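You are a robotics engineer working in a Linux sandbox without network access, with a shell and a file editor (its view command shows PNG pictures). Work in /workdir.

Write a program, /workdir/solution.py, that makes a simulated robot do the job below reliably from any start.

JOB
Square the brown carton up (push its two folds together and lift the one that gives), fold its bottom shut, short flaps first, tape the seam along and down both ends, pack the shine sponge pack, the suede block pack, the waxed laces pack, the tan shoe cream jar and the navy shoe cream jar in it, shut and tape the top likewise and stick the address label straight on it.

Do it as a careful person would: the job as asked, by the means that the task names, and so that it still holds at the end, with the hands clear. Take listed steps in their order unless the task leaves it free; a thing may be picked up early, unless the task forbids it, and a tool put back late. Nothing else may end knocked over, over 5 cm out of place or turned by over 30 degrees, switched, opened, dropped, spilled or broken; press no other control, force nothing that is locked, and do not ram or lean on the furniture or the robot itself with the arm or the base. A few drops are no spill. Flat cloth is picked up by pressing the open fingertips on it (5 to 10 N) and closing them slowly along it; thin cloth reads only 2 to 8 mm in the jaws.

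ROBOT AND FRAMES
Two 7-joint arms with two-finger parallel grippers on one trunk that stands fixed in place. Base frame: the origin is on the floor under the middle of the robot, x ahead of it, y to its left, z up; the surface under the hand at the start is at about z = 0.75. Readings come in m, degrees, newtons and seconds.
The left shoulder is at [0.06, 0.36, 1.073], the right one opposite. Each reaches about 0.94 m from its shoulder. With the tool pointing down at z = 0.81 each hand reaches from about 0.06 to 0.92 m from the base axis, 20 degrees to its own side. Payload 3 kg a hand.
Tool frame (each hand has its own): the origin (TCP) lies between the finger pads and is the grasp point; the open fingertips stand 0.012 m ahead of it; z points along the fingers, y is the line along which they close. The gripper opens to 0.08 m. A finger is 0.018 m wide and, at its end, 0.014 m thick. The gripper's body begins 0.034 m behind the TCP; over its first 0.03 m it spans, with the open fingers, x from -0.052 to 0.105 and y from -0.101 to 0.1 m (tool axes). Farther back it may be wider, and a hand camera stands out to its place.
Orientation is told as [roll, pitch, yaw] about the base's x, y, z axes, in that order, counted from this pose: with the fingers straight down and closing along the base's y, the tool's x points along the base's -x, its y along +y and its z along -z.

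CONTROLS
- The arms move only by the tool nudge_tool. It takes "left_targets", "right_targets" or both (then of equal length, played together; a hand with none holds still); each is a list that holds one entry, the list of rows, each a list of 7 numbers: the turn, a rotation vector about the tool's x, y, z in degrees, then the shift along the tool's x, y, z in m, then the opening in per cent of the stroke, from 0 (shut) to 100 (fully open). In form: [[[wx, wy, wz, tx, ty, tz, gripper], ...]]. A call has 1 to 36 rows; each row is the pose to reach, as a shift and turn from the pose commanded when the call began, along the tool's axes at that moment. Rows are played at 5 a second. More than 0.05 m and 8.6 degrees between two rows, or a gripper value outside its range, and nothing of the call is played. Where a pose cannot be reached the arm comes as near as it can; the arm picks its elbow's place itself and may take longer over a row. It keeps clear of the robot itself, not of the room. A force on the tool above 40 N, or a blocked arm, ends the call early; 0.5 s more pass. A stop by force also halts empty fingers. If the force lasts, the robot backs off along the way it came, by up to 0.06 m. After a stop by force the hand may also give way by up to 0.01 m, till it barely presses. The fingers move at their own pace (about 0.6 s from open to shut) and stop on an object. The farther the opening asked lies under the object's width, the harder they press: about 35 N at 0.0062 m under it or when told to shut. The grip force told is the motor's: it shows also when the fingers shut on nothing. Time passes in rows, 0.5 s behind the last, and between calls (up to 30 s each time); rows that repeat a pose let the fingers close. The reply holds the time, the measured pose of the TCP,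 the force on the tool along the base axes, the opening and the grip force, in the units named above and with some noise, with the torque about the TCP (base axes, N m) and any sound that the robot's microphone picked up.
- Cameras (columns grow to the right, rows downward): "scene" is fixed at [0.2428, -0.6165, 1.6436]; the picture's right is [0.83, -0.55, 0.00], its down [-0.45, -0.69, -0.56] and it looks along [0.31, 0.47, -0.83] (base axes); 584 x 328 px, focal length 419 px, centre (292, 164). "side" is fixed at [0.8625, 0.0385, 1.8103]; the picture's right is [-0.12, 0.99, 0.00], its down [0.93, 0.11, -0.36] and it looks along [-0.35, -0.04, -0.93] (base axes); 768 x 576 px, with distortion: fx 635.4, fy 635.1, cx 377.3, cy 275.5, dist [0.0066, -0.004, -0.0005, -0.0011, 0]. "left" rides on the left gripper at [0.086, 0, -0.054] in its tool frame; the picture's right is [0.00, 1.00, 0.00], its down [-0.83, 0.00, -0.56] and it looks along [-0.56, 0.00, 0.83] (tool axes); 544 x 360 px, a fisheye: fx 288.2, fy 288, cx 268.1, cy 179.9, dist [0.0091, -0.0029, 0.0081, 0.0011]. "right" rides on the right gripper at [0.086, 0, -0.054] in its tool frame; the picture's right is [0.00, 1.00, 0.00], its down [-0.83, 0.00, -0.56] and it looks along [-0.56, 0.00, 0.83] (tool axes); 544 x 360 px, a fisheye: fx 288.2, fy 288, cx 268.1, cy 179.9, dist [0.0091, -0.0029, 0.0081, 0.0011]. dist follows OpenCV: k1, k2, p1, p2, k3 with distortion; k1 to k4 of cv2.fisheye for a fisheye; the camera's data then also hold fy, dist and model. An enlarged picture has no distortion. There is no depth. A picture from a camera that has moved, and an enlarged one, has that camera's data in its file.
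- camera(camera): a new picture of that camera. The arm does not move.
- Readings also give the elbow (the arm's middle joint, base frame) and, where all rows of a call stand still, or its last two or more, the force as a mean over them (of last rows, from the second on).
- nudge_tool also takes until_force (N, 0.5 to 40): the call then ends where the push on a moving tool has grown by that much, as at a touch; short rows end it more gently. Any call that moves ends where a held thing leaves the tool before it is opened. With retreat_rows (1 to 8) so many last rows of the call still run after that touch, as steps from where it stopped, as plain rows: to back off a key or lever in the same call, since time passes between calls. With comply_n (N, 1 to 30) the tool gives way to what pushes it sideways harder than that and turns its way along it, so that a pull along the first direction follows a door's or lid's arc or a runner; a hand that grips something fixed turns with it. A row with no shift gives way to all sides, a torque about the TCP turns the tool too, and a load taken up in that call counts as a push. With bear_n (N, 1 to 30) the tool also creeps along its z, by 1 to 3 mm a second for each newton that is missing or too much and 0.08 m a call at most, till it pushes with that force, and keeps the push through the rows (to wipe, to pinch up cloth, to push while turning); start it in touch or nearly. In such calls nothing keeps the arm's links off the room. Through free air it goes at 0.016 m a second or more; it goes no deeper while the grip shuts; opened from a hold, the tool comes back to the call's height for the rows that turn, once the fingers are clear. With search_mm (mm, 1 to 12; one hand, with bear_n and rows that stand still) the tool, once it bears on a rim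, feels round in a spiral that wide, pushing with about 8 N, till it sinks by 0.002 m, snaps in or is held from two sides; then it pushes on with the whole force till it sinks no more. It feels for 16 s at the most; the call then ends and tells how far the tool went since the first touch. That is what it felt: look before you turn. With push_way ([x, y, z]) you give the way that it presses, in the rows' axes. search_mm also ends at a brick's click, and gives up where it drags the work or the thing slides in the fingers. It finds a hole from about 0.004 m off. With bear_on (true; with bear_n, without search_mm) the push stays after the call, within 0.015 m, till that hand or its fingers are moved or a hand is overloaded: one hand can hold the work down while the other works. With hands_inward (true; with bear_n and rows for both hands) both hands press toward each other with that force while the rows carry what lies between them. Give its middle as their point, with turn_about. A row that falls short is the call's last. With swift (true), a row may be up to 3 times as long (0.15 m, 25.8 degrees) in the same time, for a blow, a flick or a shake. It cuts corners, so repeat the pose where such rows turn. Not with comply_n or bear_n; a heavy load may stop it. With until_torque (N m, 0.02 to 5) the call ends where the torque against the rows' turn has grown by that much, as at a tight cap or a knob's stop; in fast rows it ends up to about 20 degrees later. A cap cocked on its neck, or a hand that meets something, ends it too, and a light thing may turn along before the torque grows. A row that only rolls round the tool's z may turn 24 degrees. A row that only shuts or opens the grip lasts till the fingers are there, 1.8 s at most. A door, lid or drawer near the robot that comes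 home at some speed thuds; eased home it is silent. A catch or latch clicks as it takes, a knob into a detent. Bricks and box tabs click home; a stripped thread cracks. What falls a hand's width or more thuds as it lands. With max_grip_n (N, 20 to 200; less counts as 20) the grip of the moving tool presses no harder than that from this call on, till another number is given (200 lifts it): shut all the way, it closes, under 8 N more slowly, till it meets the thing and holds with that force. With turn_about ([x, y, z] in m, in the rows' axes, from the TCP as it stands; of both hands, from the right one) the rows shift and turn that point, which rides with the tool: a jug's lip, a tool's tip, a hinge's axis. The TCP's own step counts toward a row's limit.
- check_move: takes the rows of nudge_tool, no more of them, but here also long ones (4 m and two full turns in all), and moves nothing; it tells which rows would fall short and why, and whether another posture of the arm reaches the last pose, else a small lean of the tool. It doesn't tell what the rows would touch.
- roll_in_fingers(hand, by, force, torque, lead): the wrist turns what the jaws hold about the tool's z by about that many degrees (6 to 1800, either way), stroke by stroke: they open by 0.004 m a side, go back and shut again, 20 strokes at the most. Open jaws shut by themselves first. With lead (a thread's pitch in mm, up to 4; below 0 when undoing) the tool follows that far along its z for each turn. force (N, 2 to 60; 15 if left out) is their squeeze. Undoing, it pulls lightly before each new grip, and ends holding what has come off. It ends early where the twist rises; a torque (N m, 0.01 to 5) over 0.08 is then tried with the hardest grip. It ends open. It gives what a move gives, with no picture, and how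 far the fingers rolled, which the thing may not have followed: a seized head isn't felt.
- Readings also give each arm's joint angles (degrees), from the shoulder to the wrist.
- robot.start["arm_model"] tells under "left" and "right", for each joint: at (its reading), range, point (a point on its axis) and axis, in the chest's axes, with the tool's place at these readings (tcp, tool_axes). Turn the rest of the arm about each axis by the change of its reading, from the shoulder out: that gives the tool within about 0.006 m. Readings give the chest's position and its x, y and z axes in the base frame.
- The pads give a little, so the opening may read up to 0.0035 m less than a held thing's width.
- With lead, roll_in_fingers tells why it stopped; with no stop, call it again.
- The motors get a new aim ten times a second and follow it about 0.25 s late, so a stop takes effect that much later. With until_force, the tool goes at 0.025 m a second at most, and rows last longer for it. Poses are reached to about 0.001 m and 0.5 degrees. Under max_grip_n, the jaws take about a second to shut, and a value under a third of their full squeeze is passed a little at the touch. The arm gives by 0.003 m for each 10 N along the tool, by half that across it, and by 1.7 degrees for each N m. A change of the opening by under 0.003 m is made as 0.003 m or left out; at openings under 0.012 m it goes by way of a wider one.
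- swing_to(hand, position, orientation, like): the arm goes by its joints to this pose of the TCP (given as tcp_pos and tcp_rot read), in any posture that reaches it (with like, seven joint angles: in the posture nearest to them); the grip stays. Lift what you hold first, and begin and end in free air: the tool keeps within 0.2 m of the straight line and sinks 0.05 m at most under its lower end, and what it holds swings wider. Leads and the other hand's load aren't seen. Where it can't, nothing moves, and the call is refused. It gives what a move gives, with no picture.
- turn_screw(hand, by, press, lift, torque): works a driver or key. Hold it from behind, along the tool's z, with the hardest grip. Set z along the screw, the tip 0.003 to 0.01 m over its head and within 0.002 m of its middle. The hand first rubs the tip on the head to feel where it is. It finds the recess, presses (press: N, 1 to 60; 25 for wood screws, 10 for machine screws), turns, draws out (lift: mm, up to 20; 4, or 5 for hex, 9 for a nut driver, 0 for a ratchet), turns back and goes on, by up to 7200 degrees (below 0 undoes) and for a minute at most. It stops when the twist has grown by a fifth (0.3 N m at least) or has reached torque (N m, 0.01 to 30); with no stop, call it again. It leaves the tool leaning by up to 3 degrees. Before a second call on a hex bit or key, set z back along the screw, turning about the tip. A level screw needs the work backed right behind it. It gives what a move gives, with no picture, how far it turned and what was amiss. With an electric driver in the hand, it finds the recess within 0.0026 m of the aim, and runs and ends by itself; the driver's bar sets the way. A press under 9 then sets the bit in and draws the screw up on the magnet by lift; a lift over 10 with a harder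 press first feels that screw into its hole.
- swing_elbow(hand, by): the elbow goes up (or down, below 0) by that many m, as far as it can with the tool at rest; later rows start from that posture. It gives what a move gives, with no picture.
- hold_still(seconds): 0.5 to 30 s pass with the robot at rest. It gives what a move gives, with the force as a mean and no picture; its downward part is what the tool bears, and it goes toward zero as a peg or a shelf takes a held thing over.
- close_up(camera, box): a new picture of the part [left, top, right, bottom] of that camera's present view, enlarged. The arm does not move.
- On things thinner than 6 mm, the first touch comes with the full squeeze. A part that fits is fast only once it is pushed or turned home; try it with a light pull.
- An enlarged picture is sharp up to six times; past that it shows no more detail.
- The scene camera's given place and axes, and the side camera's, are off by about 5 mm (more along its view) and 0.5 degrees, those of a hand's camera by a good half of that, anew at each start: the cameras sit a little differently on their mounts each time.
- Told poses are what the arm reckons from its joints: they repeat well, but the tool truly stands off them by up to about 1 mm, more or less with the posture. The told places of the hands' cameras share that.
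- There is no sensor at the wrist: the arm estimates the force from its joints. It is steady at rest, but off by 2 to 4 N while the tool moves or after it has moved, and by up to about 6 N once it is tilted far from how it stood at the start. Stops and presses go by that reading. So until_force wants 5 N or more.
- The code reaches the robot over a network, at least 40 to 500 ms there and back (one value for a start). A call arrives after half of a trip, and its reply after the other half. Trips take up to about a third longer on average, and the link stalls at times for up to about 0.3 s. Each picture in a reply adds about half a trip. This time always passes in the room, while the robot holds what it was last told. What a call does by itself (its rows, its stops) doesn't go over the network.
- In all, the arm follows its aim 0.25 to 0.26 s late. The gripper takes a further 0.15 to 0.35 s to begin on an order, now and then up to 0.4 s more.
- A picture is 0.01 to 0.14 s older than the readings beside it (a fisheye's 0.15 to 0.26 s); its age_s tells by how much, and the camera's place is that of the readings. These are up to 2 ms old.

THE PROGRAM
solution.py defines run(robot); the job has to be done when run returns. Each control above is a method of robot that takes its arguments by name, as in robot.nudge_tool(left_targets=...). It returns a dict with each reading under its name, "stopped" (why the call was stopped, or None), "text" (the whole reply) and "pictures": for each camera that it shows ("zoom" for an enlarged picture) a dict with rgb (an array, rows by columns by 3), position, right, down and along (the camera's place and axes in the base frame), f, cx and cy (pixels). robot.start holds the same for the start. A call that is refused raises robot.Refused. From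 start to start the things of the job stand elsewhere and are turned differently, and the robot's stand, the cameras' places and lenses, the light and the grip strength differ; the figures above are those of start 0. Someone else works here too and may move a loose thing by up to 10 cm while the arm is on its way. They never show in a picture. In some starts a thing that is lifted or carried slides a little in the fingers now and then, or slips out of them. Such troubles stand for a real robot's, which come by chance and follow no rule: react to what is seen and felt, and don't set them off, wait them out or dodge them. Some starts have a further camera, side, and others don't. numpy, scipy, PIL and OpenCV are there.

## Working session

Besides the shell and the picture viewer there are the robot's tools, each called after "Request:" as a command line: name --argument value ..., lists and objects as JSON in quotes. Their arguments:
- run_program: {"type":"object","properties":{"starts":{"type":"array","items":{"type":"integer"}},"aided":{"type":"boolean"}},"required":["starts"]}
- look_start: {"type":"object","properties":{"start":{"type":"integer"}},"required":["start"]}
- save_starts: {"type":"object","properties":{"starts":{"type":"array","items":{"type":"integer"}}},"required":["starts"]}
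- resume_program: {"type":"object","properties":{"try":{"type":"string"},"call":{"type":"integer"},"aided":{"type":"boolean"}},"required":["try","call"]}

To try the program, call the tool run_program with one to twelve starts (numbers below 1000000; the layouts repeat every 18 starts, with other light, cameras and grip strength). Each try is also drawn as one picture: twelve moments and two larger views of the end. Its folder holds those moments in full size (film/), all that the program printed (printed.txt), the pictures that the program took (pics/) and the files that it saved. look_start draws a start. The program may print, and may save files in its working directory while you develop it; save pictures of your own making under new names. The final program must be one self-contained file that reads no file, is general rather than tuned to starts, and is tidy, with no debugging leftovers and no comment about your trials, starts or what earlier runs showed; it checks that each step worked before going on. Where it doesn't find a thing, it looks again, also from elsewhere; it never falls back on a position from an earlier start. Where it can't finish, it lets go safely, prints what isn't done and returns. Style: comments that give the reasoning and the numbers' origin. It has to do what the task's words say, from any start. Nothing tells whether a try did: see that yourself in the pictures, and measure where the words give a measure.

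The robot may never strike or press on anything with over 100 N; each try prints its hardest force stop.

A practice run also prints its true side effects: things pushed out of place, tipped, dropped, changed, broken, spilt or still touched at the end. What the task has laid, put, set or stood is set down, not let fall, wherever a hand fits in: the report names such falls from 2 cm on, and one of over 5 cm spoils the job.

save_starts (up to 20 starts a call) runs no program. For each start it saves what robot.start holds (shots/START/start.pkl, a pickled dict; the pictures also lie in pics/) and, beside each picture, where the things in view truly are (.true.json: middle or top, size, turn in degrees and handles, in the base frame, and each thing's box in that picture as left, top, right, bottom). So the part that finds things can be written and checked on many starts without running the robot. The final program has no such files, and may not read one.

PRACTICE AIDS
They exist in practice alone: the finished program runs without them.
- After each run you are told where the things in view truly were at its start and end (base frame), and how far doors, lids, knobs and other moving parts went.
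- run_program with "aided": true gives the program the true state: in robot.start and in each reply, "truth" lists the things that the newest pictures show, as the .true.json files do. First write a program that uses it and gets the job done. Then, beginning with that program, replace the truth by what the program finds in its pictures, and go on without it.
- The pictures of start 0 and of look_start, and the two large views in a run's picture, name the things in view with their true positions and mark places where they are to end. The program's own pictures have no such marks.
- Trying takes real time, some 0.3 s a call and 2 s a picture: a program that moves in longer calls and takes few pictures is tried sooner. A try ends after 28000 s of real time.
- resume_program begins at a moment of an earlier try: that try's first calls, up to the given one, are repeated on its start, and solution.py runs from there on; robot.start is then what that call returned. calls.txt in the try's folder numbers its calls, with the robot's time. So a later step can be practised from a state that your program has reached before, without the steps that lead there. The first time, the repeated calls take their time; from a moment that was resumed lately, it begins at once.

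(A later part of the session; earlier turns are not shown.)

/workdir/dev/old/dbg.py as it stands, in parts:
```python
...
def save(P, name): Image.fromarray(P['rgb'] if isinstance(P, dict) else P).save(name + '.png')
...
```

```bash
cd /workdir; cat src/b_see.py
```

```text
# ---------------------------------------------------------------------------------------------
# The things, as lists of convex solids (arrays of corners). Sizes are those of the products.
# ---------------------------------------------------------------------------------------------

TABLE = 0.75
BOARD_TOP = TABLE + 0.009
CARD, FLAP = 0.004, 0.086           # the card's thickness; a flap from its crease to its free edge
FLOOR = TABLE + CARD                # of the upright carton
HALF_U, HALF_W = 0.122, 0.087       # from the carton's middle to the middle of a short and a long wall
FLAT_LEN, TUBE_LEN = 0.41, 0.273    # the flat from fold to fold, and from flap edge to flap edge
LID_FILLED, LID_UPTURNED = 0.853, 0.9385    # the shut top, upright and standing on the other flaps
LABEL_Z, LABEL_SIZE = 0.834, (0.114, 0.076)
SIGNS = V(*[(i, j, k) for i in (-1, 1) for j in (-1, 1) for k in (-1, 1)])
RING = V(*[(cosd(a), sind(a), 0) for a in range(0, 360, 18)])


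def box_axes(yaw):
    """w across the carton (or along any other thing), u square to it on its left."""
    return heading(yaw), heading(yaw + 90)


def block(middle, a, b, c):
    """The solid that reaches by +-a, +-b and +-c from its middle."""
    return middle + SIGNS @ np.array([a, b, c])


def slab(x, y, yaw, size, top, height):
    w, u = box_axes(yaw)
    return block(V(x, y, top - height / 2), w * size[0] / 2, u * size[1] / 2, Z * height / 2)


def drum(middle, radius, low, high):
    return np.vstack([at(middle, z) + RING * radius for z in (low, high)])


def lying_tube(x, y, yaw, skew):
    """The carton on a long wall whose middle is (x, y), with the short walls risen by skew (2 is flat)."""
    w, u = box_axes(yaw)
    short = 0.085 * (Z * sind(skew) - u * cosd(skew))
    thick = CARD * (1 - ramp(skew, 10, 30) / 2)
    walls = block(V(x, y, TABLE + thick) + short, w * TUBE_LEN / 2, u * 0.12, short)
    return [np.vstack([walls + s * card for card in (Z * thick, u * CARD * sind(skew)) for s in (1, -1)])]


def standing_tube(lid, x, y, yaw, skew, *flaps):
    """flaps: how far the near, far, right and left one are turned in (0 upright, 90 shut)."""
    w, u = box_axes(yaw)
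    d = w * sind(skew) - u * cosd(skew)         # along the short walls
    n = u * sind(skew) + w * cosd(skew)
    c, eaves = V(x, y, 0), lid - CARD
    middle, up = at(c, (TABLE + eaves) / 2), Z * (eaves - TABLE) / 2
    # The walls leave a notch at each corner, so the tube is the hull of a long block and a wide one.
    solids = [np.vstack([block(middle, u * (HALF_U + k - 0.0005), d * (HALF_W - k - 0.0005), up)
                         for k in (CARD / 2, -CARD / 2)])]
    creases = [(at(c + s * d * HALF_W, lid - 0.002), u * 0.119, -s * w) for s in (-1, 1)]
    creases += [(at(c + s * u * HALF_U, lid - 0.006), d * 0.083, -s * n) for s in (-1, 1)]
    for (crease, half, inward), angle in zip(creases, flaps):
        out, face = inward * sind(angle) + Z * cosd(angle), inward * cosd(angle) - Z * sind(angle)
        solids.append(block(crease + out * FLAP / 2, half, out * FLAP / 2, face * CARD / 2))
    return solids


def gun_reds(x, y, yaw):
    """The red handle and hub of the gun lying on its side, with the handle's middle at (x, y)."""
    w, u = box_axes(yaw)
    handle, hub = V(x, y, 0) + w * 0.006, V(x, y, 0) + w * 0.13 + u * 0.027
    return [slab(*handle[:2], yaw, (0.128, 0.02), 0.801, 0.028), drum(hub, 0.036, 0.811, 0.812)]


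def feeder(label):
    """The feeder with the label that sticks out of it, and 0.01 m to spare."""
    return slab(*(label.c + label.w * 0.015)[:2], label.yaw, (0.165, 0.14), LABEL_Z + 0.005, LABEL_Z - BOARD_TOP)


def hand_solids(p, R, width):
    """A hand's two fingers, its body with the camera, and its wrist, with 2 mm to spare."""
    profile = (-0.002, 0.014), (0.016, 0.014), (0.03, -0.012), (0.032, -0.04), (-0.002, -0.04)
    fingers = [V(*[(x, s * (width / 2 + y), z) for x in (-0.011, 0.011) for y, z in profile]) for s in (-1, 1)]
    body = block(V(0, 0, -0.07), X * 0.034, Y * 0.104, Z * 0.038)
    rest = [block(V(0.028, 0, -0.062), X * 0.08, Y * 0.03, Z * 0.02), drum(V(0, 0, 0), 0.06, -0.27, -0.1)]
    return [p + solid @ R.T for solid in fingers + [body] + rest]


def fingertips(p, R, width):
    """What lies just ahead of the two fingertips."""
    tips = [V(0, s * (width + FINGER_THICK) / 2, TIP + 0.005) for s in (-1, 1)]
    return [p + block(tip, X * 0.004, Y * FINGER_THICK / 2, Z * 0.005) @ R.T for tip in tips]


def clearance(p, R, width, solids):
    """The least gap between these solids and a hand that comes straight down to its pose. The gap
    between two solids is the shortest mean of the differences between their corners."""
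    gaps = [1.0]
    for part, solid in itertools.product(hand_solids(p, R, width), solids):
        spans = (np.vstack([part, part + Z * 0.2])[:, None] - solid).reshape(-1, 3)
        gaps.append(optimize.nnls(np.vstack([spans.T, np.ones(len(spans))]), V(0, 0, 0, 1))[1])
    return min(gaps)


class Kind(NamedTuple):
    """A sort of thing. Its pose is (x, y, yaw) and whatever else its shape takes."""
    name: str
    colour: str
    shape: object
    top: float              # height of its top
    steps: tuple            # for each part of the pose, a step that the fit can bridge; 0 if it is fixed
    turn: float             # how far its yaw is sought round the expected one
    looks: tuple            # where it is looked at from, then from where if it was not found
    most: object = None     # see Finder
    size: tuple = None      # length, width and height of goods
    jar: bool = False


# A viewpoint: the hand, how far left of the thing it aims, the camera's azimuth from the thing, its
# angle off the vertical and its distance. The carton is seen from two sides that are 100 degrees apart.
BOTH_HANDS = ((('left', 0, 128, 36, 0.46), ('right', 0, -128, 36, 0.46)),
              (('left', 0.17, 165, 22, 0.5), ('right', -0.17, -165, 22, 0.5)))
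ONE_HAND = {h: (((h, 0, 180, 30, 0.28),), ((h, 0, 180, 5, 0.4),), ((h, 0, 90 * SIDE[h], 28, 0.4),)) for h in HANDS}
WIDE_LOOKS = ((('left', 0, 180, 12, 0.4), ('left', 0, 90, 30, 0.4)), (('left', 0.1, 140, 25, 0.45),))


def board(name, h, size):
    def shape(x, y, yaw, scale):
        return [slab(x, y, yaw, V(*size) * scale, BOARD_TOP, 0.001)]
    return Kind(name, 'board', shape, BOARD_TOP, (0.008, 0.008, 3, 0.02), 12, ONE_HAND[h], size=size)


def standing(lid):
    steps = 0.015, 0.015, 6, 5, 0, 0, 0, 0
    return Kind('the carton', 'card', partial(standing_tube, lid), lid, steps, 18, BOTH_HANDS)


def label_at(z, looks):
    def shape(x, y, yaw):
        return [slab(x, y, yaw, LABEL_SIZE, z, 0)]
    return Kind('the address label', 'white', shape, z, (0.008, 0.008, 6), 12, looks)


def good(name, colour, size, looks=ONE_HAND['left']):
    """A pack, or a jar if it is as long as wide. Its pose ends with the height of its foot. Only a
    jar's lid (0.012 m) is sure to have its colour all round."""
    length, width, height = size

    def pack(x, y, yaw, foot):
        return [slab(x, y, yaw, size, foot + height, height)]

    def jar(bare, x, y, _yaw, foot):
        return [drum(V(x, y, 0), width / 2, foot + bare, foot + height)]

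    top = BOARD_TOP + height
    if length > width:
        return Kind(name, colour, pack, top, (0.007, 0.007, 15, 0), 90, looks, None, size)
    lid, whole = partial(jar, height - 0.012), partial(jar, 0)
    return Kind(name, colour, lid, top, (0.007, 0.007, 0, 0), 0, looks, whole, size, jar=True)


def fallen(kind):
    """A good in all the ways that it may lie after a fall. It takes two views to tell them apart."""
    length, width, height = kind.size

    def on_its_side(x, y, yaw, foot):
        """The ends of a jar, with its white label between them."""
        ends = [drum(V(0, 0, 0), width / 2, low, high) - Z * height / 2 for low, high in ((0, 0.005), (0.024, height))]
        return [end @ (rot(Z, yaw) @ rot(X, 90)).T + V(x, y, foot + width / 2) for end in ends]

    if kind.jar:
        upright = kind._replace(looks=WIDE_LOOKS)
        return [upright, upright._replace(shape=on_its_side, most=None, turn=180, steps=(0.007, 0.007, 15, 0),
                                          size=(width, height, width))]
    sizes = kind.size, (length, height, width), (width, height, length)
    return [good(kind.name, kind.colour, size, WIDE_LOOKS) for size in sizes]


BOARDS = {'left': board('the board with the order', 'left', (0.225, 0.23)),
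          'right': board('the board with the tools', 'right', (0.36, 0.28))}
LYING = Kind('the carton', 'card', lying_tube, TABLE + 0.08, (0.02, 0.02, 8, 6), 16, BOTH_HANDS)
UPTURNED, UPRIGHT = standing(LID_UPTURNED), standing(LID_FILLED)
GUN = Kind('the tape gun', 'red', gun_reds, 0.8, (0.008, 0.008, 5), 20, ONE_HAND['right'])
LABEL_FED, LABEL_LAID = label_at(LABEL_Z, ONE_HAND['right']), label_at(LID_FILLED + 0.002, BOTH_HANDS)
GOODS = (good('the shine sponge pack', 'red', (0.1, 0.048, 0.036)),
         good('the suede block pack', 'yellow', (0.07, 0.04, 0.026)),
         good('the waxed laces pack', 'green', (0.09, 0.03, 0.022)),
         good('the tan shoe cream jar', 'tan', (0.049, 0.049, 0.04)),
         good('the navy shoe cream jar', 'navy', (0.049, 0.049, 0.04)))


# ---------------------------------------------------------------------------------------------
# Seeing: a thing is found by fitting the outline of its solids to its colour in the pictures
# ---------------------------------------------------------------------------------------------

# Colour is taken as (ln R/G, ln G/B), which shade does not change. Each entry: the hue of that
# pair and how far off it may be (degrees), and the least and the most strength.
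COLOURS = {'card': (56, 17, 0.2, 0.62), 'red': (2, 16, 0.38, 9), 'yellow': (79, 13, 0.5, 9),
           'green': (152, 32, 0.22, 9), 'tan': (44, 18, 0.4, 9), 'navy': (-111, 30, 0.2, 9)}
PLANE_F, PLANE_SIZE = 288, (800, 688)       # a flat picture that holds all of the fisheye's


def chroma(rgb):
    level = np.log(cv2.GaussianBlur(rgb.astype(np.float32), (0, 0), 0.7) + 4)
    return level[..., :2] - level[..., 1:], level[..., 1]


def camera_rays(picture, pixels):
    """Unit rays in the fisheye's own axes."""
    xy = (pixels - V(picture['cx'], picture['cy'])) / V(picture['f'], picture['fy'])
    drawn = np.linalg.norm(xy, axis=-1, keepdims=True) + 1e-9
    angle = drawn
    for _ in range(6):
        angle = drawn / np.polyval(np.r_[picture['dist'][::-1], 1], angle ** 2)
    return np.concatenate([xy / drawn * np.sin(angle), np.cos(angle)], -1)


def camera_pose(picture, mount):
    axes = Rotation.from_matrix(np.column_stack([picture[k] for k in ('right', 'down', 'along')])).as_matrix()
    return V(*picture['position']) + axes @ mount[3:], axes @ Rotation.from_rotvec(mount[:3]).as_matrix()


def rays_meet(one, a, other, b, mount):
    """For rays a of one picture and b of another: by how much they miss, how far off and how high."""
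    (p, A), (q, B) = camera_pose(one, mount), camera_pose(other, mount)
    a, b = a @ A.T, b @ B.T
    square = np.cross(a, b)
    size = (square ** 2).sum(1) + 1e-9
    far = (np.cross(q - p, b) * square).sum(1) / size
    return square @ (q - p) / np.sqrt(size), far, p[2] + far * a[:, 2]


class Lens:
    """What is the same in all pictures of one hand's camera: distortion, colour cast, mount error."""

    def __init__(self, picture):
        x, y = np.meshgrid(*[(np.arange(n) - n / 2) / PLANE_F for n in PLANE_SIZE])
        r = np.hypot(x, y) + 1e-9
        angle = np.arctan(r)
        scale = angle * np.polyval(np.r_[picture['dist'][::-1], 1], angle ** 2) / r
        self.map = np.dstack([picture['cx'] + picture['f'] * x * scale,
                              picture['cy'] + picture['fy'] * y * scale]).astype(np.float32)
        # Each pixel of the flat picture counts for the part of a real one that it shows.
        shown = self.flatten(np.ones(picture['rgb'].shape[:2]))
        self.weight = (angle / r * np.cos(angle) ** 2 * shown).astype(np.float32)
        self.mount, self.pairs = np.zeros(6), []
        # Table, floor and robot are grey and fill most of a view from high up: that gives the cast.
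        tones = chroma(picture['rgb'])[0].reshape(-1, 2)
        self.cast = np.zeros(2, np.float32)
        for near in (0.2, 0.1):
            self.cast = np.median(tones[np.linalg.norm(tones - self.cast, axis=1) < near], axis=0)

    def flatten(self, image):
        return cv2.remap(image.astype(np.float32), self.map, None, cv2.INTER_LINEAR)

    def match(self, pictures, beyond):
        """Pair up spots that show in two pictures. Only those on the table (x over `beyond`) are
        used, as the floor's pattern repeats itself."""
        sift, spots = cv2.SIFT_create(contrastThreshold=0.02, enable_precise_upscale=True), []
        for picture in pictures:
            grey = cv2.normalize(cv2.cvtColor(picture['rgb'], cv2.COLOR_RGB2GRAY), None, 0, 255, cv2.NORM_MINMAX)
            points, marks = sift.detectAndCompute(grey, None)
            rays = camera_rays(picture, V(*[p.pt for p in points]))
            origin, axes = camera_pose(picture, self.mount)
            x = origin[0] + (rays @ axes[0]) * (BOARD_TOP - origin[2]) / (rays @ axes[2])
            keep = (x > beyond) & (V(*[p.size for p in points]) < 12)
            spots.append((picture, rays[keep], marks[keep]))
        for (one, a, marks_a), (other, b, marks_b) in itertools.combinations(spots, 2):
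            if min(len(a), len(b)) < 3 or norm(V(*one['position']) - other['position']) < 0.05:
                continue
            best = [m for m, n in cv2.BFMatcher().knnMatch(marks_a, marks_b, k=2) if m.distance < 0.85 * n.distance]
            a, b = a[[m.queryIdx for m in best]], b[[m.trainIdx for m in best]]
            gap, far, z = rays_meet(one, a, other, b, self.mount)
            keep = (abs(gap) < 0.015) & (far > 0.15) & (abs(z - 0.84) < 0.11)
            self.pairs.append((one, a[keep], other, b[keep]))

    def calibrate(self, depth):
        """The mount is off by some 3 mm and 0.3 degrees, which is too much for the jaws. Find the
        correction under which the rays to the paired spots meet. They tell little of the error
        along the view, so that one is given."""
        def misses(rest, spread):
            gaps = [np.divide(*rays_meet(*pair, np.r_[rest, depth])[:2]) / spread for pair in self.pairs]
            return np.concatenate(gaps + [rest[:3] / 0.005, rest[3:] / 0.003])

        for spread in (0.006, 0.0015):      # radians: the mount's error first, then half a pixel
            found = optimize.least_squares(misses, self.mount[:5], loss='cauchy', x_scale=0.003, args=(spread,))
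            self.mount = np.r_[found.x, depth]


class View:
    """One picture, with the solids that hide part of it (the robot's own hands)."""

    def __init__(self, picture, lens, hiding):
        self.picture, self.lens, self.hiding = picture, lens, hiding
        self.origin, self.axes = camera_pose(picture, lens.mount)
        self.known = lens.weight * (1 - self.cover(hiding))

    def anew(self, hiding=()):
        """The same picture with the lens as it is calibrated now, and more that hides part of it."""
        return View(self.picture, self.lens, self.hiding + list(hiding))

    def cover(self, solids, shrink=1):
        """The mask of the flat picture's pixels that these solids fill."""
        mask = np.zeros((PLANE_SIZE[1] // shrink, PLANE_SIZE[0] // shrink), np.uint8)
        for solid in solids:
            seen = (solid - self.origin) @ self.axes
            ahead = seen[:, 2] > 0.005
            if not ahead.all():             # cut off what lies behind the camera
                a, b = seen[ahead][:, None], seen[~ahead][None]
                cuts = a + (b - a) * (a[..., 2:] - 0.005) / (a[..., 2:] - b[..., 2:])
                seen = np.vstack([a[:, 0], cuts.reshape(-1, 3)])
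            if len(seen):
                pixels = (seen[:, :2] / seen[:, 2:] * PLANE_F + V(*PLANE_SIZE) / 2 + 0.5) / shrink - 0.5
                out = pixels - pixels.mean(0)       # the drawing adds half a pixel all round
                pixels -= out * 0.6 / (np.hypot(*out.T)[:, None] + 1)
                cv2.fillConvexPoly(mask, cv2.convexHull((pixels * 16).astype(np.int32)), 1, shift=4)
        return mask

    def strength(self, solid):
        """How strong the colour is where this solid shows; nan if it does not."""
        shown = self.cover([solid]) * self.known > 0
        strength = self.lens.flatten(np.linalg.norm(chroma(self.picture['rgb'])[0] - self.lens.cast, axis=-1))
        return np.median(strength[shown]) if shown.sum() > 30 else np.nan

    def votes(self, colour):
        """Per pixel of the flat picture: up to +1 for this colour, -1 against, 0 where nothing can be told."""
        tones, level = chroma(self.picture['rgb'])
        a, b = np.moveaxis(tones - self.lens.cast, -1, 0)
        strength, known = np.hypot(a, b), self.known
        if colour == 'board':       # lighter than the grey around it; coloured things tell nothing
            grey = (strength < 0.2).astype(np.float32)
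            known = known * self.lens.flatten(grey)

            def blur(image, size):
                return cv2.GaussianBlur(image * grey, (0, 0), size) / (cv2.GaussianBlur(grey, (0, 0), size) + 1e-3)

            # The fine contrast places the edge, the coarse one leads to it; the floor's pattern must sum to 0.
            fine, coarse = (level - blur(level, 5)) / 0.08, (blur(level, 3) - blur(level, 14)) / 0.3
            vote = np.clip(fine, -1, 1) + np.clip(coarse, -1, 1)
            vote = np.clip(vote - blur(vote, 25), -1, 1) * grey
        elif colour == 'white':     # the label is far lighter than all else near it
            vote = np.clip(np.minimum((level - np.percentile(level, 99) + 0.3) / 0.1, (0.24 - strength) / 0.05), -1, 1)
        else:
            hue, spread, least, most = COLOURS[colour]
            off = abs(wrap(np.degrees(np.arctan2(b, a)) - hue))
            vote = np.clip(np.minimum((spread - off) / 5, (strength - least) / 0.06), -1, 1)
            vote = np.minimum(vote, np.clip((most - strength) / 0.06, 0, 1))
            if colour == 'tan':     # card deep in the carton is nearly as strong, but its ln R/G is under 0.34
                vote = np.clip((a - 0.36) / 0.04, -1, vote)
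            vote *= np.clip((np.exp(level) - 10) / 10, 0.1, 1)
        return self.lens.flatten(cv2.GaussianBlur(vote, (0, 0), 1.2)) * self.known, known


class Finder:
    """Fits a shape to one colour in a few views at once. A thing that has the colour only in part
    is fitted with a second shape as well, the least and the most of it."""

    def __init__(self, views, colour, shape, most=None):
        self.views, self.shape, self.most = views, shape, most
        self.maps = {1: [view.votes(colour) for view in views]}
        small = (PLANE_SIZE[0] // 4, PLANE_SIZE[1] // 4)
        self.maps[4] = [[16 * cv2.resize(m, small, interpolation=cv2.INTER_AREA) for m in pair]
                        for pair in self.maps[1]]

    def score(self, pose, shrink):
        total = 0.0
        for solids in [shape(*pose) for shape in (self.shape, self.most) if shape]:
            for view, (votes, _) in zip(self.views, self.maps[shrink]):
                mask = view.cover(solids, shrink)
                x, y, w, h = cv2.boundingRect(mask)
                total += float(np.einsum('ij,ij', votes[y:y + h, x:x + w], mask[y:y + h, x:x + w]))
        return total

    def refine(self, pose, steps, usual=None, shrinks=(4, 1, 1)):
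        """Climb to the best fit. Parts with no step stay; with `usual`, a part that the pictures
        leave open keeps to that value, at the price of 20 pixels for being one step off."""
        pose, steps = V(*pose), V(*steps)
        free = np.eye(len(pose))[steps > 0] * steps

        def cost(change, shrink):
            tried = pose + change @ free
            held = 0 if usual is None else np.nansum(((tried - usual) / np.where(steps > 0, steps, 1)) ** 2)
            return 20 * held - self.score(tried, shrink)

        for size, shrink in zip((1.0, 0.4, 0.15), shrinks):
            start = np.vstack([np.zeros(len(free)), np.eye(len(free)) * size])
            found = optimize.minimize(cost, start[0], args=(shrink,), method='Nelder-Mead', options=dict(
                initial_simplex=start - start.mean(0), xatol=0.03 * shrink, fatol=np.inf, maxfev=70 * len(free)))
            pose = pose + found.x @ free
        return pose

    def quality(self, pose):
        """How well the outline parts the colour from the rest: 1 at best, 0 or less where nothing is."""
        solids, sums = self.shape(*pose), np.zeros((2, 2))
        for view, maps in zip(self.views, self.maps[1]):
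            mask = view.cover(solids)
            bands = mask - cv2.erode(mask, np.ones((11, 11))), cv2.dilate(mask, np.ones((11, 11))) - mask
            sums += [[(m * band).sum() for m in maps] for band in bands]
        inside, outside = sums[:, 0] / (sums[:, 1] + 100)
        return (inside - outside) / 2

    def search(self, poses, steps):
        """The best fit from the most likely of these poses. Two of the five starts lie well away
        from the rest, in case those are all on another thing of that colour."""
        starts = []
        for pose in sorted(poses, key=lambda pose: -self.score(pose, 4)):
            apart = 2.5 * steps[0] if len(starts) < 3 else 0.07
            if len(starts) < 5 and all(math.dist(pose[:2], other[:2]) > apart for other in starts):
                starts.append(pose)
        return self.refine(max((self.refine(start, steps, None, (4, 4)) for start in starts), key=self.quality), steps)


class Seen:
    """A thing as it was seen: c is its place, w and u are its axes."""

    def __init__(self, kind, finder, pose):
        self.kind, self.finder, self.pose, self.top = kind, finder, pose, kind.top
        self.c, self.yaw, self.rest = at(pose, 0), pose[2], pose[3:]
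        self.w, self.u = box_axes(self.yaw)
        self.quality = finder.quality(pose)

    def __bool__(self):
        """A true outline fits with 0.6 to 0.8, less under glare or in shade."""
        return bool(self.quality > 0.4)

    def solids(self):
        return (self.kind.most or self.kind.shape)(*self.pose)


def fit(kind, views, guess, reach, turn=None):
    """The best fit of a thing within `reach` of the guessed pose."""
    finder, turn = Finder(views, kind.colour, kind.shape, kind.most), turn or kind.turn
    step = 2 * kind.steps[0]
    offsets = np.arange(-(reach // step), reach // step + 1) * step
    yaws = np.linspace(-turn, turn, 2 * math.ceil(turn / (3 * kind.steps[2])) + 1) if kind.steps[2] else [0]
    poses = [(guess[0] + dx, guess[1] + dy, guess[2] + yaw, *guess[3:])
             for dx, dy, yaw in itertools.product(offsets, offsets, yaws)]
    pose = finder.search(poses, kind.steps)
    if kind in (UPTURNED, UPRIGHT):
        # Try each flap in each of its states. One that the outline does not show keeps the
        # expected state: 300 pixels are a third of the least that a flap adds when it does show.
        for i in range(4, 8):
            pose[i] = max((guess[i], -45, 0, 50, 90), key=lambda angle: 300 * (angle == guess[i])
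                          + finder.score(np.r_[pose[:i], angle, pose[i + 1:]], 1))
        pose = finder.refine(pose, (0.004, 0.004, 2, 3, 8, 8, 8, 8), np.r_[[np.nan] * 3, pose[3:]])
    return Seen(kind, finder, pose)


class Eyes:
    """Takes the hand cameras to where they see well, and finds things with them."""

    CAMERA_AT, CAMERA_TILT = V(0.086, 0, -0.054), 34        # in the tool frame

    def __init__(self, rig):
        self.rig, self.lenses = rig, {}

    def view(self, h, held=()):
        rig = self.rig
        time.sleep(0.4)         # a picture is up to 0.26 s old, and the arm has to be at rest in it
        picture = rig.robot.camera(camera=h)['pictures'][h]
        if h not in self.lenses:
            self.lenses[h] = Lens(picture)
        hiding = list(held)
        for k in HANDS:         # of its own hand the camera sees the fingers and the body only
            hiding += hand_solids(rig.pos(k), rig.axes(k), rig.width(k))[:3 if k == h else None]
        return View(picture, self.lenses[h], hiding)

    def aim(self, target, h, aside, azimuth, down, far):
        """Go to a viewpoint or, if it is out of reach, to one more toward the shoulder."""
        target = target + Y * aside
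        home = math.degrees(math.atan2(*(SHOULDER[h] - target)[1::-1]))
        for nearer in (0, 0.1, 0.2, 0.35, 0.5, 1):
            side, tilt = heading(azimuth + wrap(home - azimuth) * nearer), down + max(0, 40 - down) * nearer
            R = hand(leaning(side, tilt - self.CAMERA_TILT), side)
            p = target + (side * sind(tilt) + Z * cosd(tilt)) * far - R @ self.CAMERA_AT
            if reaches(h, p, R, 45):
                break
        self.rig.swing(h, p, R, 45)

    def look(self, target, viewpoints):
        """One hand takes its viewpoints in turn. Of two, the one nearer to the work clears off first."""
        if len(viewpoints) > len({viewpoint[0] for viewpoint in viewpoints}):
            return [self.look(target, [viewpoint])[0] for viewpoint in viewpoints]
        for viewpoint in sorted(viewpoints, key=lambda viewpoint: norm(self.rig.p[viewpoint[0]] - target)):
            self.aim(target, *viewpoint)
        return [self.view(viewpoint[0]) for viewpoint in viewpoints]

    def find(self, *guesses, reach=0.13):
        """Find a thing that should be as one of the guesses (kind, pose) says; `reach` allows for its
        being moved by 0.1 m. If it is not there, look from elsewhere and seek it farther off."""
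        kind, guess = guesses[0]
        flaps_up = 0.02 * (kind in (UPTURNED, UPRIGHT))
        views = []
        for misses, viewpoints in enumerate(kind.looks):
            views += self.look(at(guess, kind.top + flaps_up), viewpoints)
            fits = [fit(k, views, pose, reach + 0.08 * misses, min(max(90, k.turn), k.turn * (1 + misses)))
                    for k, pose in guesses]
            best = max(fits, key=lambda seen: seen.quality)
            if best:
                return best
        raise Failed(f'{kind.name} was not found')

    def confirm(self, seen, *hands, held=()):
        """A last look from where the hands are, past the solids that they hold. Returns the thing as
        seen from there. An unmoved thing fits within 0.005 m of where it was."""
        kind = seen.kind
        finder = Finder([self.view(h, held) for h in hands], kind.colour, kind.shape, kind.most)
        steps = np.r_[0.008, 0.008, min(3, kind.steps[2]), np.zeros(len(seen.rest))]
        now = Seen(kind, finder, finder.refine(seen.pose, steps))
        if norm(now.c - seen.c) > 0.01 or abs(now.yaw - seen.yaw) > 10 or now.quality < 0.1:
            raise Moved(f'{kind.name} has moved')
        return now


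def lies_in(box, kind, view):
    """Whether a good's colour shows within the carton's rim, on 0.4 times its smallest side or more."""
    rim = slab(*box.c[:2], box.yaw, (2 * HALF_W - 0.01, 2 * HALF_U - 0.01), box.top, 0)
    pixels = (view.votes(kind.colour)[0].clip(0) * view.cover([rim])).sum()
    return pixels * ((view.origin[2] - TABLE) / PLANE_F) ** 2 > 0.4 * kind.size[1] * kind.size[2]


def tape_shows(box, views, ends):
    """Tape is a stronger brown than card, by 0.25 to 0.8. Compare spots along the seam, and 0.02 m
    down the given ends, with the card on both sides of them."""
    spots = [(at(box.c + box.u * along, box.top), box.u * 0.02, Z) for along in (-0.09, -0.03, 0.03, 0.09)]
    spots += [(at(box.c + s * box.u * (HALF_U + CARD / 2), box.top - 0.022), Z * 0.012, s * box.u) for s in ends]

    def contrast(view, middle, half):
        left, on, right = (view.strength(block(middle + box.w * across, half, box.w * 0.01, 0 * Z))
                           for across in (-0.05, 0, 0.05))
        return on - (left + right) / 2

    return all(any(unit(view.origin - middle) @ facing > 0.2 and contrast(view, middle, half) > 0.2 for view in views)
               for middle, half, facing in spots)
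```

```bash
cd /workdir; ls runs/070_start154 runs/070_start154/film; ls runs/070_start154/pics | grep png | tr '\n' ' '; echo; tail -70 runs/070_start154/calls.txt | cut -c1-200
```

```text
runs/070_start154:
calls.txt
film
film.png
pics
printed.txt
solution.py

runs/070_start154/film:
00_0s.png
01_43s.png
02_80s.png
03_124s.png
04_183s.png
05_264s.png
06_331s.png
07_457s.png
08_631s.png
09_780s.png
10_912s.png
11_1032s.png
000_left.png 000_right.png 000_scene.png 000_side.png 007_left.png 008_right.png 011_left.png 013_left.png 016_left.png 018_left.png 022_right.png 025_right.png 027_right.png 030_right.png 036_left.png 037_right.png 042_left.png 043_right.png 053_left.png 054_right.png 059_left.png 060_right.png 081_left.png 082_right.png 086_right.png 099_left.png 100_right.png 104_left.png 105_right.png 118_left.png 119_right.png 123_left.png 125_right.png 135_left.png 136_right.png 140_left.png 141_right.png 150_left.png 151_right.png 154_right.png 158_right.png 165_right.png 168_right.png 171_right.png 175_right.png 178_left.png 212_left.png 213_right.png 215_right.png 219_left.png 220_right.png 227_left.png 228_right.png 232_left.png 233_right.png 245_left.png 246_right.png 250_right.png 261_left.png 262_right.png 265_left.png 269_left.png 274_left.png 280_left.png 283_left.png 286_left.png 294_left.png 295_right.png 298_left.png 301_left.png 303_left.png 306_left.png 319_left.png 320_right.png 323_left.png 325_left.png 327_left.png 330_left.png 339_left.png 340_right.png 343_left.png 345_left.png 347_left.png 351_left.png 356_left.png 362_left.png 364_left.png 367_left.png 373_left.png 379_left.png 381_left.png 384_left.png 390_left.png 396_left.png 398_left.png 401_left.png 410_left.png 411_right.png 414_left.png 416_left.png 418_left.png 420_left.png 424_left.png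 425_right.png 428_left.png 431_left.png 433_left.png 435_left.png 439_left.png 440_right.png 443_left.png 445_left.png 447_left.png 449_left.png 454_left.png 455_right.png 458_left.png 460_left.png 462_left.png 464_left.png 468_left.png 469_right.png 473_left.png 475_left.png 477_left.png 479_left.png 483_left.png 484_right.png 487_left.png 489_left.png 491_left.png 493_left.png 498_left.png 499_right.png 502_left.png 
380 873.3 s swing_to
381 873.9 s camera
382 878.4 s swing_to
383 879.0 s camera
384 887.1 s nudge_tool
385 889.3 s swing_to
386 891.4 s swing_to
387 892.0 s camera
388 892.8 s camera
389 895.8 s swing_to
390 898.8 s swing_to
391 899.5 s camera
392 902.5 s swing_to
393 903.1 s camera
394 906.4 s swing_to
395 907.0 s camera
396 911.7 s swing_to
397 912.3 s camera
398 919.3 s nudge_tool
399 921.6 s swing_to
400 923.9 s swing_to
401 924.5 s camera
402 925.2 s camera
403 927.5 s swing_to
404 930.6 s swing_to
405 931.2 s camera
406 934.2 s swing_to
407 934.9 s camera
408 938.3 s swing_to
409 938.9 s camera
410 943.5 s swing_to
411 944.1 s camera
412 951.6 s nudge_tool
413 953.9 s swing_to
414 956.0 s swing_to
415 956.6 s camera
416 957.3 s camera
417 960.3 s swing_to
418 963.3 s swing_to
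419 963.9 s camera
420 967.0 s swing_to
421 967.6 s camera
422 971.0 s swing_to
423 971.5 s camera
424 976.2 s swing_to
425 976.8 s camera
426 984.5 s nudge_tool
427 986.2 s swing_to
428 988.3 s swing_to
429 988.9 s camera
430 989.6 s camera
431 991.9 s swing_to
432 995.0 s swing_to
433 995.6 s camera
434 998.8 s swing_to
435 999.4 s camera
436 1002.8 s swing_to
437 1003.4 s camera
438 1008.1 s swing_to
439 1008.8 s camera
440 1015.6 s nudge_tool
441 1017.3 s swing_to
442 1019.5 s swing_to
443 1020.1 s camera
444 1020.8 s camera
445 1023.0 s swing_to
446 1026.1 s swing_to
447 1026.7 s camera
448 1028.3 s nudge_tool
449 1032.1 s swing_to
```

```bash
cd /workdir; ls runs/070_start155/pics | grep png | tr '\n' ' '; echo; cat dev/tail.py; cat dev/b.sh; cat tmp/x_tape.py; cat tmp/t2.py
```

```text
000_left.png 000_right.png 000_scene.png 000_side.png 006_left.png 007_right.png 010_left.png 012_left.png 015_left.png 017_left.png 021_right.png 024_right.png 026_right.png 029_right.png 034_left.png 036_right.png 041_left.png 042_right.png 051_left.png 052_right.png 057_left.png 058_right.png 080_left.png 081_right.png 085_right.png 098_left.png 099_right.png 104_left.png 105_right.png 117_left.png 118_right.png 123_left.png 124_right.png 135_left.png 136_right.png 139_left.png 141_right.png 150_left.png 151_right.png 154_right.png 158_right.png 165_right.png 168_right.png 171_right.png 175_right.png 178_left.png 212_left.png 213_right.png 215_right.png 218_left.png 219_right.png 227_left.png 228_right.png 231_left.png 232_right.png 244_left.png 245_right.png 249_right.png 260_left.png 261_right.png 265_left.png 268_left.png 273_left.png 280_left.png 282_left.png 285_left.png 290_left.png 297_left.png 299_left.png 302_left.png 308_left.png 314_left.png 316_left.png 319_left.png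 325_left.png 331_left.png 333_left.png 336_left.png 342_left.png 348_left.png 351_left.png 352_right.png 356_left.png 357_right.png 365_left.png 366_right.png 370_left.png 371_right.png 381_left.png 382_right.png 385_left.png 386_right.png 394_left.png 395_right.png 398_right.png 402_right.png 405_right.png 408_right.png 411_left.png 443_left.png 444_right.png 446_right.png 449_right.png 452_right.png 456_right.png 459_right.png 462_left.png 493_left.png 494_right.png 496_right.png 500_right.png 503_right.png 506_right.png 509_right.png 512_left.png 543_left.png 544_right.png 546_right.png 550_right.png 553_right.png 556_right.png 559_right.png 562_left.png 593_left.png 594_right.png 596_right.png 


# ======================= development tail =======================
import sys as _sys, json as _json, pickle as _pickle, base64 as _b64, time as _time, traceback as _tb
LOG = open('log.txt', 'w'); VIEWS = open('views.json', 'w'); KNOWN = {}; NOW = dict(n=0, step='', depth=0)
def log(*a): print(*a, file=LOG, flush=True)
_SKIP = {'play', 'go', 'follow', 'swing', 'swing_both', 'wait', 'elbow', 'park', 'reach', 'view', 'call', 'along', '<listcomp>', '<genexpr>', '<lambda>', '<dictcomp>', 'aim', 'look', '_where', '__init__', 'expect', 'wrapped', '_failed', 'find', 'see_box', 'achieve', 'release', 'rise'}
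def _where():
    f = _sys._getframe(1)
    while f and f.f_code.co_name in _SKIP: f = f.f_back
    return f'{f.f_code.co_name}:{f.f_lineno}' if f else '?'
def _hand(L, h):
    return ' '.join(str(x).replace(' ', '') for x in (h[0], [round(v, 3) for v in L[h + '_tcp_pos']], [round(v) for v in L[h + '_tcp_rot']], 'F', [round(v) for v in L[h + '_ft_force']], 'T', [round(v, 1) for v in L[h + '_torque']], 'w', L[h + '_grip_width'], 'q', [round(v) for v in L[h + '_joint angles']]))
class Counted:
    def __init__(s, r): s._r = r; s.start = r.start; s.Refused = r.Refused; s.last = r.start
    def __getattr__(s, k):
        f = getattr(s._r, k)
        def call(**kw):
            NOW['n'] += 1; n = NOW['n']; t0 = _time.time()
            try: L = f(**kw)
            except s.Refused as e: log(f'[{n}] {k} {_where()} REFUSED {e}'); raise
            KNOWN.update({t['name']: dict(t, n=n) for t in L.get('truth') or []})
            if k == 'camera':
                print(_json.dumps(dict(n=n, camera=kw['camera'], tag=NOW['step'] + ' ' + _where(), truth=L.get('truth'), state={a: v for a, v in s.last.items() if a.split('_')[0] in HANDS}), default=lambda a: np.asarray(a).tolist()), file=VIEWS, flush=True)
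                log(f'[{n}] pic {kw["camera"]} {_where()} {"SLOW %.0fs " % (_time.time() - t0) if _time.time() - t0 > 60 else ""}')
            else:
                s.last = L; hs = [kw['hand']] if 'hand' in kw else [h for h in HANDS if h + '_targets' in kw] or HANDS
                sound = [l for l in L['text'].split('\n') if 'sound' in l.lower() or 'heard' in l.lower()]
                log(f'[{n}] {k[:5]} {_where()} t={L.get("time")} {"SLOW %.0fs " % (_time.time() - t0) if _time.time() - t0 > 60 else ""}{"STOP " + L["stopped"][:100] if L.get("stopped") else ""} {" ".join(sound)[:100]} | ' + ' | '.join(_hand(L, h) for h in hs))
            return L
        return call
def _true(kind):
    T = KNOWN; name = kind.name[4:]
    try:
        if name == 'carton':
            th = ([t['now'] if 'back' not in n else 180 - t['now'] for n, t in sorted(T.items(), key=lambda i: -i[1]['n']) if n.endswith('wall')] + [90])[0]; t = T['brown carton']; F = V(*t['centre'])
            if kind is LYING: return np.r_[F[:2], t['yaw'] + 90, th], t['n']
            yaw = wrap(t['yaw'] + 65, 180) + 25; w, u = box_axes(yaw); s = 1 if F[2] > 0.85 else -1
            return np.r_[(F + s * HALF_W * (w * sind(th) - u * cosd(th)))[:2], yaw, th], t['n']
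        if name == 'tape gun': t = T['red tape gun']; return np.r_[t['handles'][0][:2], t['yaw']], t['n']
        t = T[name]; return np.r_[t['centre'][:2], t['yaw'] + 90 * (name == 'address label')], t['n']
    except KeyError: return None, 0
def _seen(s):
    true, n = _true(s.kind); text = f'{s.kind.name[4:]}{ {LYING: "/L", UPTURNED: "/D", UPRIGHT: "/U"}.get(s.kind, "")} ({s.pose[0]:.3f},{s.pose[1]:.3f}) ' + ' '.join(f'{v:.1f}' if abs(v) > 1.5 or i == 0 else f'{v:.3f}' for i, v in enumerate(s.pose[2:])) + f' q={s.quality:.2f}'
    if true is not None:
        e = s.pose[:len(true)] - true; e[2] = wrap(e[2], 180)
        text += f'  err {e[0] * 1e3:.1f},{e[1] * 1e3:.1f}mm ' + ' '.join(f'{v:.1f}' for v in e[2:]) + (f' (old {NOW["n"] - n})' if NOW['n'] - n > 4 else '')
        if s.kind in (UPTURNED, UPRIGHT): text += ' ' + ','.join(f"{k[13:].replace(' flap', '').replace('bottom', 'b').replace('top', 't').replace(' ', '')}={t['now']:.0f}" for k, t in KNOWN.items() if k.endswith('flap') and 'now' in t and NOW['n'] - t['n'] < 4 and ('bottom' in k) == (s.kind is UPTURNED))
    return text
def _wrap(f, name, text):
    def wrapped(*a, **k):
        NOW['depth'] += 1; t0 = _time.process_time()
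        try: r = f(*a, **k)
        finally: NOW['depth'] -= 1
        if NOW['depth'] == 0 or name != 'fit': log(f'[{NOW["n"]}] SEE {name} {_where()} {text(r)} cpu={_time.process_time() - t0:.1f}')
        elif not r: log(f'[{NOW["n"]}]   (fit {text(r)})')
        return r
    return wrapped
fit = _wrap(fit, 'fit', _seen); Eyes.find = _wrap(Eyes.find, 'find', _seen); Eyes.confirm = _wrap(Eyes.confirm, 'confirm', _seen)
lies_in = _wrap(lies_in, 'in', str); Job.grasp = _wrap(Job.grasp, 'grasp', str); tape_shows = _wrap(tape_shows, 'tape', str); gun_slip = _wrap(gun_slip, 'slip', lambda r: str(np.round(r, 4)))
def _failed(self, *a):
    Exception.__init__(self, *a); f = _sys._getframe(1)
    log(f'[{NOW["n"]}] FAULT {_where()} {a[0]}', _seen(f.f_locals['now']) if f.f_code.co_name == 'confirm' else '')
Failed.__init__ = _failed
KINDS = dict(LYING=LYING, UPTURNED=UPTURNED, UPRIGHT=UPRIGHT, GUN=GUN, LABEL_FED=LABEL_FED, LABEL_LAID=LABEL_LAID, **{f'G{i}': k for i, k in enumerate(GOODS)}, **BOARDS)
def _pack(v):
    if isinstance(v, Seen): return ('seen', next(n for n, k in KINDS.items() if k is v.kind), v.pose)
    if isinstance(v, list): return [_pack(x) for x in v]
    if isinstance(v, dict): return {k: _pack(x) for k, x in v.items()}
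    return v
class _NoFinder:
    views = []
    def quality(self, pose): return 0.7
def _unpack(v):
    if isinstance(v, tuple) and len(v) == 3 and isinstance(v[0], str): return Seen(KINDS[v[1]], _NoFinder(), v[2])
    if isinstance(v, list): return [_unpack(x) for x in v]
    if isinstance(v, dict): return {k: _unpack(x) for k, x in v.items()}
    return v
_steps, _run = Job.steps, run
def _logged_steps(job):
    def wrapped_step(i, what, f):
        def step():
            NOW['step'] = f's{i}'
            if i: job.rig.wait(0.5)
            log(f'=== step {i} {what} begins after call {NOW["n"]} t={job.rig.last.get("time")} {_time.strftime("%T")}')
            _pickle.dump(dict(n=NOW['n'], job={k: _pack(v) for k, v in vars(job).items() if k not in ('rig', 'eyes', 'faults')}, rig=(job.rig.p, job.rig.R, job.rig.g), lenses={h: (l.mount, l.cast) for h, l in job.eyes.lenses.items()}), open(f'state{i}.pkl', 'wb'))
            f()
            if i == 0: log('   places', {k: v.round(3).tolist() for k, v in vars(job).items() if isinstance(v, np.ndarray)}, {h: (np.degrees(l.mount[:3]).round(2).tolist(), (l.mount[3:] * 1e3).round(1).tolist(), sum(len(p[1]) for p in l.pairs)) for h, l in job.eyes.lenses.items()})
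        return step
    if STATE:
        S = _pickle.loads(_b64.b64decode(STATE)); NOW['n'] = S['n']; vars(job).update(_unpack(S['job'])); job.rig.p, job.rig.R, job.rig.g = S['rig']; init = Lens.__init__
        for h in HANDS: job.eyes.view(h); job.eyes.lenses[h].mount, job.eyes.lenses[h].cast = S['lenses'][h]
    return [(what, wrapped_step(i, what, f)) for i, (what, f) in enumerate(_steps(job))][FROM:UPTO + 1]
Job.steps = _logged_steps
def run(robot):
    try: _run(Counted(robot))
    except Exception: log(_tb.format_exc()); raise
    log(f'=== end after call {NOW["n"]} cpu {_time.process_time():.0f} {_time.strftime("%T")}')
#!/bin/bash
# usage: b.sh final | b.sh dev [from upto [run]] ; extra dev code in tmp/extra.py if EXTRA=1
cd /workdir; cat src/a_core.py src/b_see.py src/c_moves.py src/d_job.py > solution.py
if [ "$1" != final ]; then
  cat dev/tail.py >> solution.py; S=""
  [ -n "$4" ] && S=$(base64 -w0 runs/$4/state$2.pkl) && grep "=== step $2 " runs/$4/log.txt
  echo "FROM, UPTO, STATE = ${2:-0}, ${3:-99}, '$S'" >> solution.py
  [ -n "$EXTRA" ] && cat $EXTRA >> solution.py
fi
python3 -m py_compile solution.py && echo built $@
_play = Rig.play
def play(self, paths, **o):
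    f = _sys._getframe(1)
    while f and f.f_code.co_name != 'run_tape': f = f.f_back
    if f and list(paths) == ['right'] and SPLIT:
        box = f.f_locals['box']; slip = f.f_locals['slip']
        def roller_at(p, R):
            axes = R @ GUN_HAND.T @ rot(Y, slip[1]); c = p - axes @ (GUN_GRIP - X * slip[0]) - at(box.c, box.top); return V(c @ box.u, c @ box.w, c[2])
        a = roller_at(*paths['right'][-1][:2])
        if abs(a[0]) > 0.1 and a[2] < 0.03 and (abs(roller_at(self.p['right'], self.R['right'])[0]) > 0.11) and roller_at(self.p['right'], self.R['right'])[2] < 0.015:
            for i in range(0, len(paths['right']), SPLIT):
                r = _play(self, {'right': paths['right'][i:i + SPLIT]}, **o)
                log('      ROLL aim', (roller_at(self.p['right'], self.R['right']) * 1e3).round().astype(int), 'is', (roller_at(self.pos('right'), self.axes('right')) * 1e3).round().astype(int), 'Tw %.2f' % (self.torque('right') @ box.w), 'w', self.width('right'), [l for l in self.last['text'].split('\n') if 'heard' in l])
            return r
    return _play(self, paths, **o)
Rig.play = play; _SKIP.add('play')
_ach = Job.achieve
def achieve(self, done, act, look, tries=1): return _ach(self, done, act, look, 1)
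Job.achieve = achieve
SPLIT = 2
exec(open('/workdir/tmp/t1.py').read().split("if __name__")[0])
def wall(view,box,s,px=2500):
    # rectified picture of end wall s
    ys=np.arange(-0.07,0.07,1/px); zs=np.arange(box.top+0.01,max(TABLE-0.005,box.top-0.11),-1/px)
    P=at(box.c+s*box.u*(HALF_U+CARD/2),0)+ys[None,:,None]*box.w+zs[:,None,None]*Z
    q=(P-view.origin)@view.axes; pix=(q[...,:2]/q[...,2:]*PLANE_F+V(*PLANE_SIZE)/2).astype(np.float32)
    im=np.dstack([view.lens.flatten(view.picture['rgb'][...,k]) for k in range(3)])
    out=cv2.remap(im,pix,None,cv2.INTER_CUBIC).clip(0,255)
    out=(out*(200/np.percentile(out,95))).clip(0,255).astype(np.uint8)
    for d in (0,0.02,0.04,0.06): cv2.line(out,(0,int((0.01+d)*px)),(25,int((0.01+d)*px)),(0,255,255),1)
    return cv2.copyMakeBorder(out,0,max(0,305-len(out)),0,0,cv2.BORDER_CONSTANT)[:305]
if __name__=='__main__':
    rows=[]
    for run in sys.argv[1:]:
        Vs=load(run); row=[]
        for (n,k,pose),m,res in cases(run)[:2]:
            box=mk(k,pose)
            for s,v in ((-1,Vs[m]),(1,Vs[n-1])):
                im=np.ascontiguousarray(wall(v,box,s)); cv2.putText(im,f'{run[-3:]} {k} {"start" if s<0 else "end"}',(30,18),0,0.6,(255,255,255),2); row.append(im)
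        while len(row)<4: row.append(row[0]*0)
        rows.append(np.hstack(row))
    Image.fromarray(np.vstack(rows)).save('tmp/a.png')
```

View /workdir/runs/070_start154/film.png

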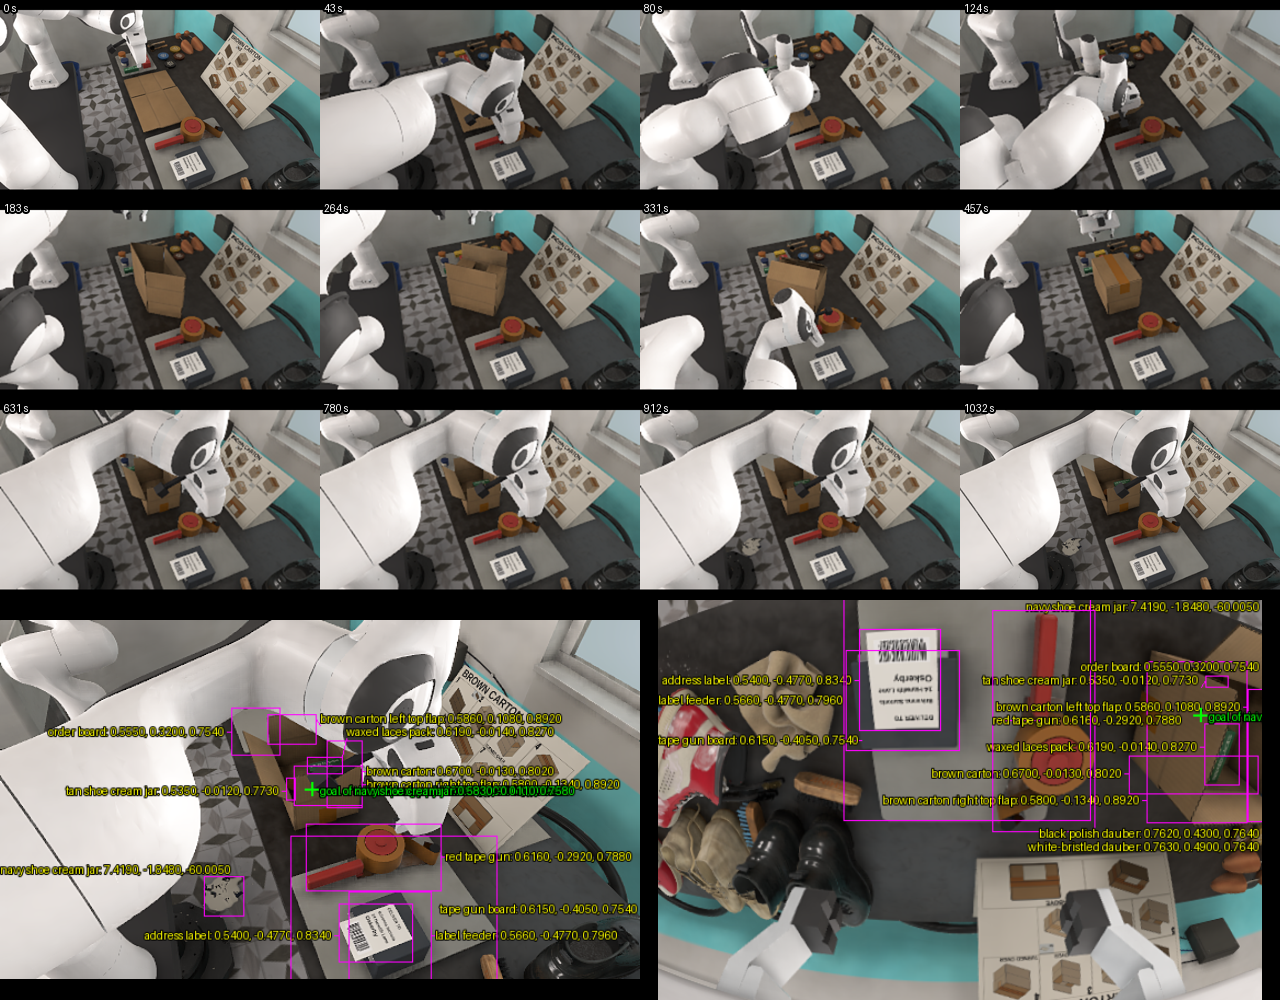

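```bash
cd /workdir; sed -n 285,372p runs/070_start154/calls.txt | awk '{printf "%s:%s:%s  ", $1,$2,substr($4,1,4)}'; cat > tmp/m.py <<'E'
import sys
from PIL import Image, ImageDraw
run=sys.argv[1]; names=sys.argv[2:]
ims=[Image.open(f'/workdir/runs/{run}/pics/{n}.png').convert('RGB') for n in names]
cols=3 if len(ims)>4 else 2; w,h=ims[0].size
out=Image.new('RGB',(w*cols,h*((len(ims)+cols-1)//cols)))
for i,(im,n) in enumerate(zip(ims,names)):
    ImageDraw.Draw(im).text((5,5),n,fill=(255,255,0)); out.paste(im,(i%cols*w,i//cols*h))
out.save('/workdir/tmp/a.png')
E
python3 tmp/m.py 070_start154 379_left 381_left 384_left 390_left 396_left 398_left 401_left 410_left 414_left
```

```text
285:664.4:nudg  286:666.9:nudg  287:668.2:nudg  288:670.9:nudg  289:674.0:nudg  290:676.0:swin  291:678.3:swin  292:678.9:came  293:679.6:came  294:681.9:swin  295:685.0:swin  296:685.6:came  297:688.4:swin  298:689.0:came  299:692.4:swin  300:693.0:came  301:698.2:swin  302:700.1:nudg  303:700.7:came  304:703.9:nudg  305:706.5:nudg  306:708.0:nudg  307:711.7:nudg  308:712.3:came  309:715.1:nudg  310:718.6:nudg  311:720.5:nudg  312:722.1:nudg  313:723.8:nudg  314:724.4:came  315:727.5:swin  316:728.1:came  317:733.9:swin  318:735.8:nudg  319:736.4:came  320:739.6:nudg  321:742.3:nudg  322:743.9:nudg  323:750.8:nudg  324:751.4:came  325:754.1:nudg  326:756.2:nudg  327:757.9:nudg  328:759.4:nudg  329:761.1:nudg  330:761.7:came  331:766.0:swin  332:766.6:came  333:770.0:swin  334:771.7:nudg  335:772.3:came  336:775.5:nudg  337:778.3:nudg  338:779.9:nudg  339:785.2:nudg  340:785.9:came  341:788.3:nudg  342:792.6:nudg  343:794.5:nudg  344:796.1:nudg  345:797.8:nudg  346:798.4:came  347:803.2:swin  348:803.8:came  349:807.0:swin  350:808.7:nudg  351:809.3:came  352:812.5:nudg  353:815.1:nudg  354:816.6:nudg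  355:818.3:nudg  356:820.9:nudg  357:822.9:swin  358:825.2:swin  359:825.8:came  360:826.6:came  361:829.5:swin  362:832.7:swin  363:833.3:came  364:836.4:swin  365:837.0:came  366:840.3:swin  367:840.9:came  368:845.4:swin  369:846.0:came  370:853.8:nudg  371:856.2:swin  372:858.3:swin  
```

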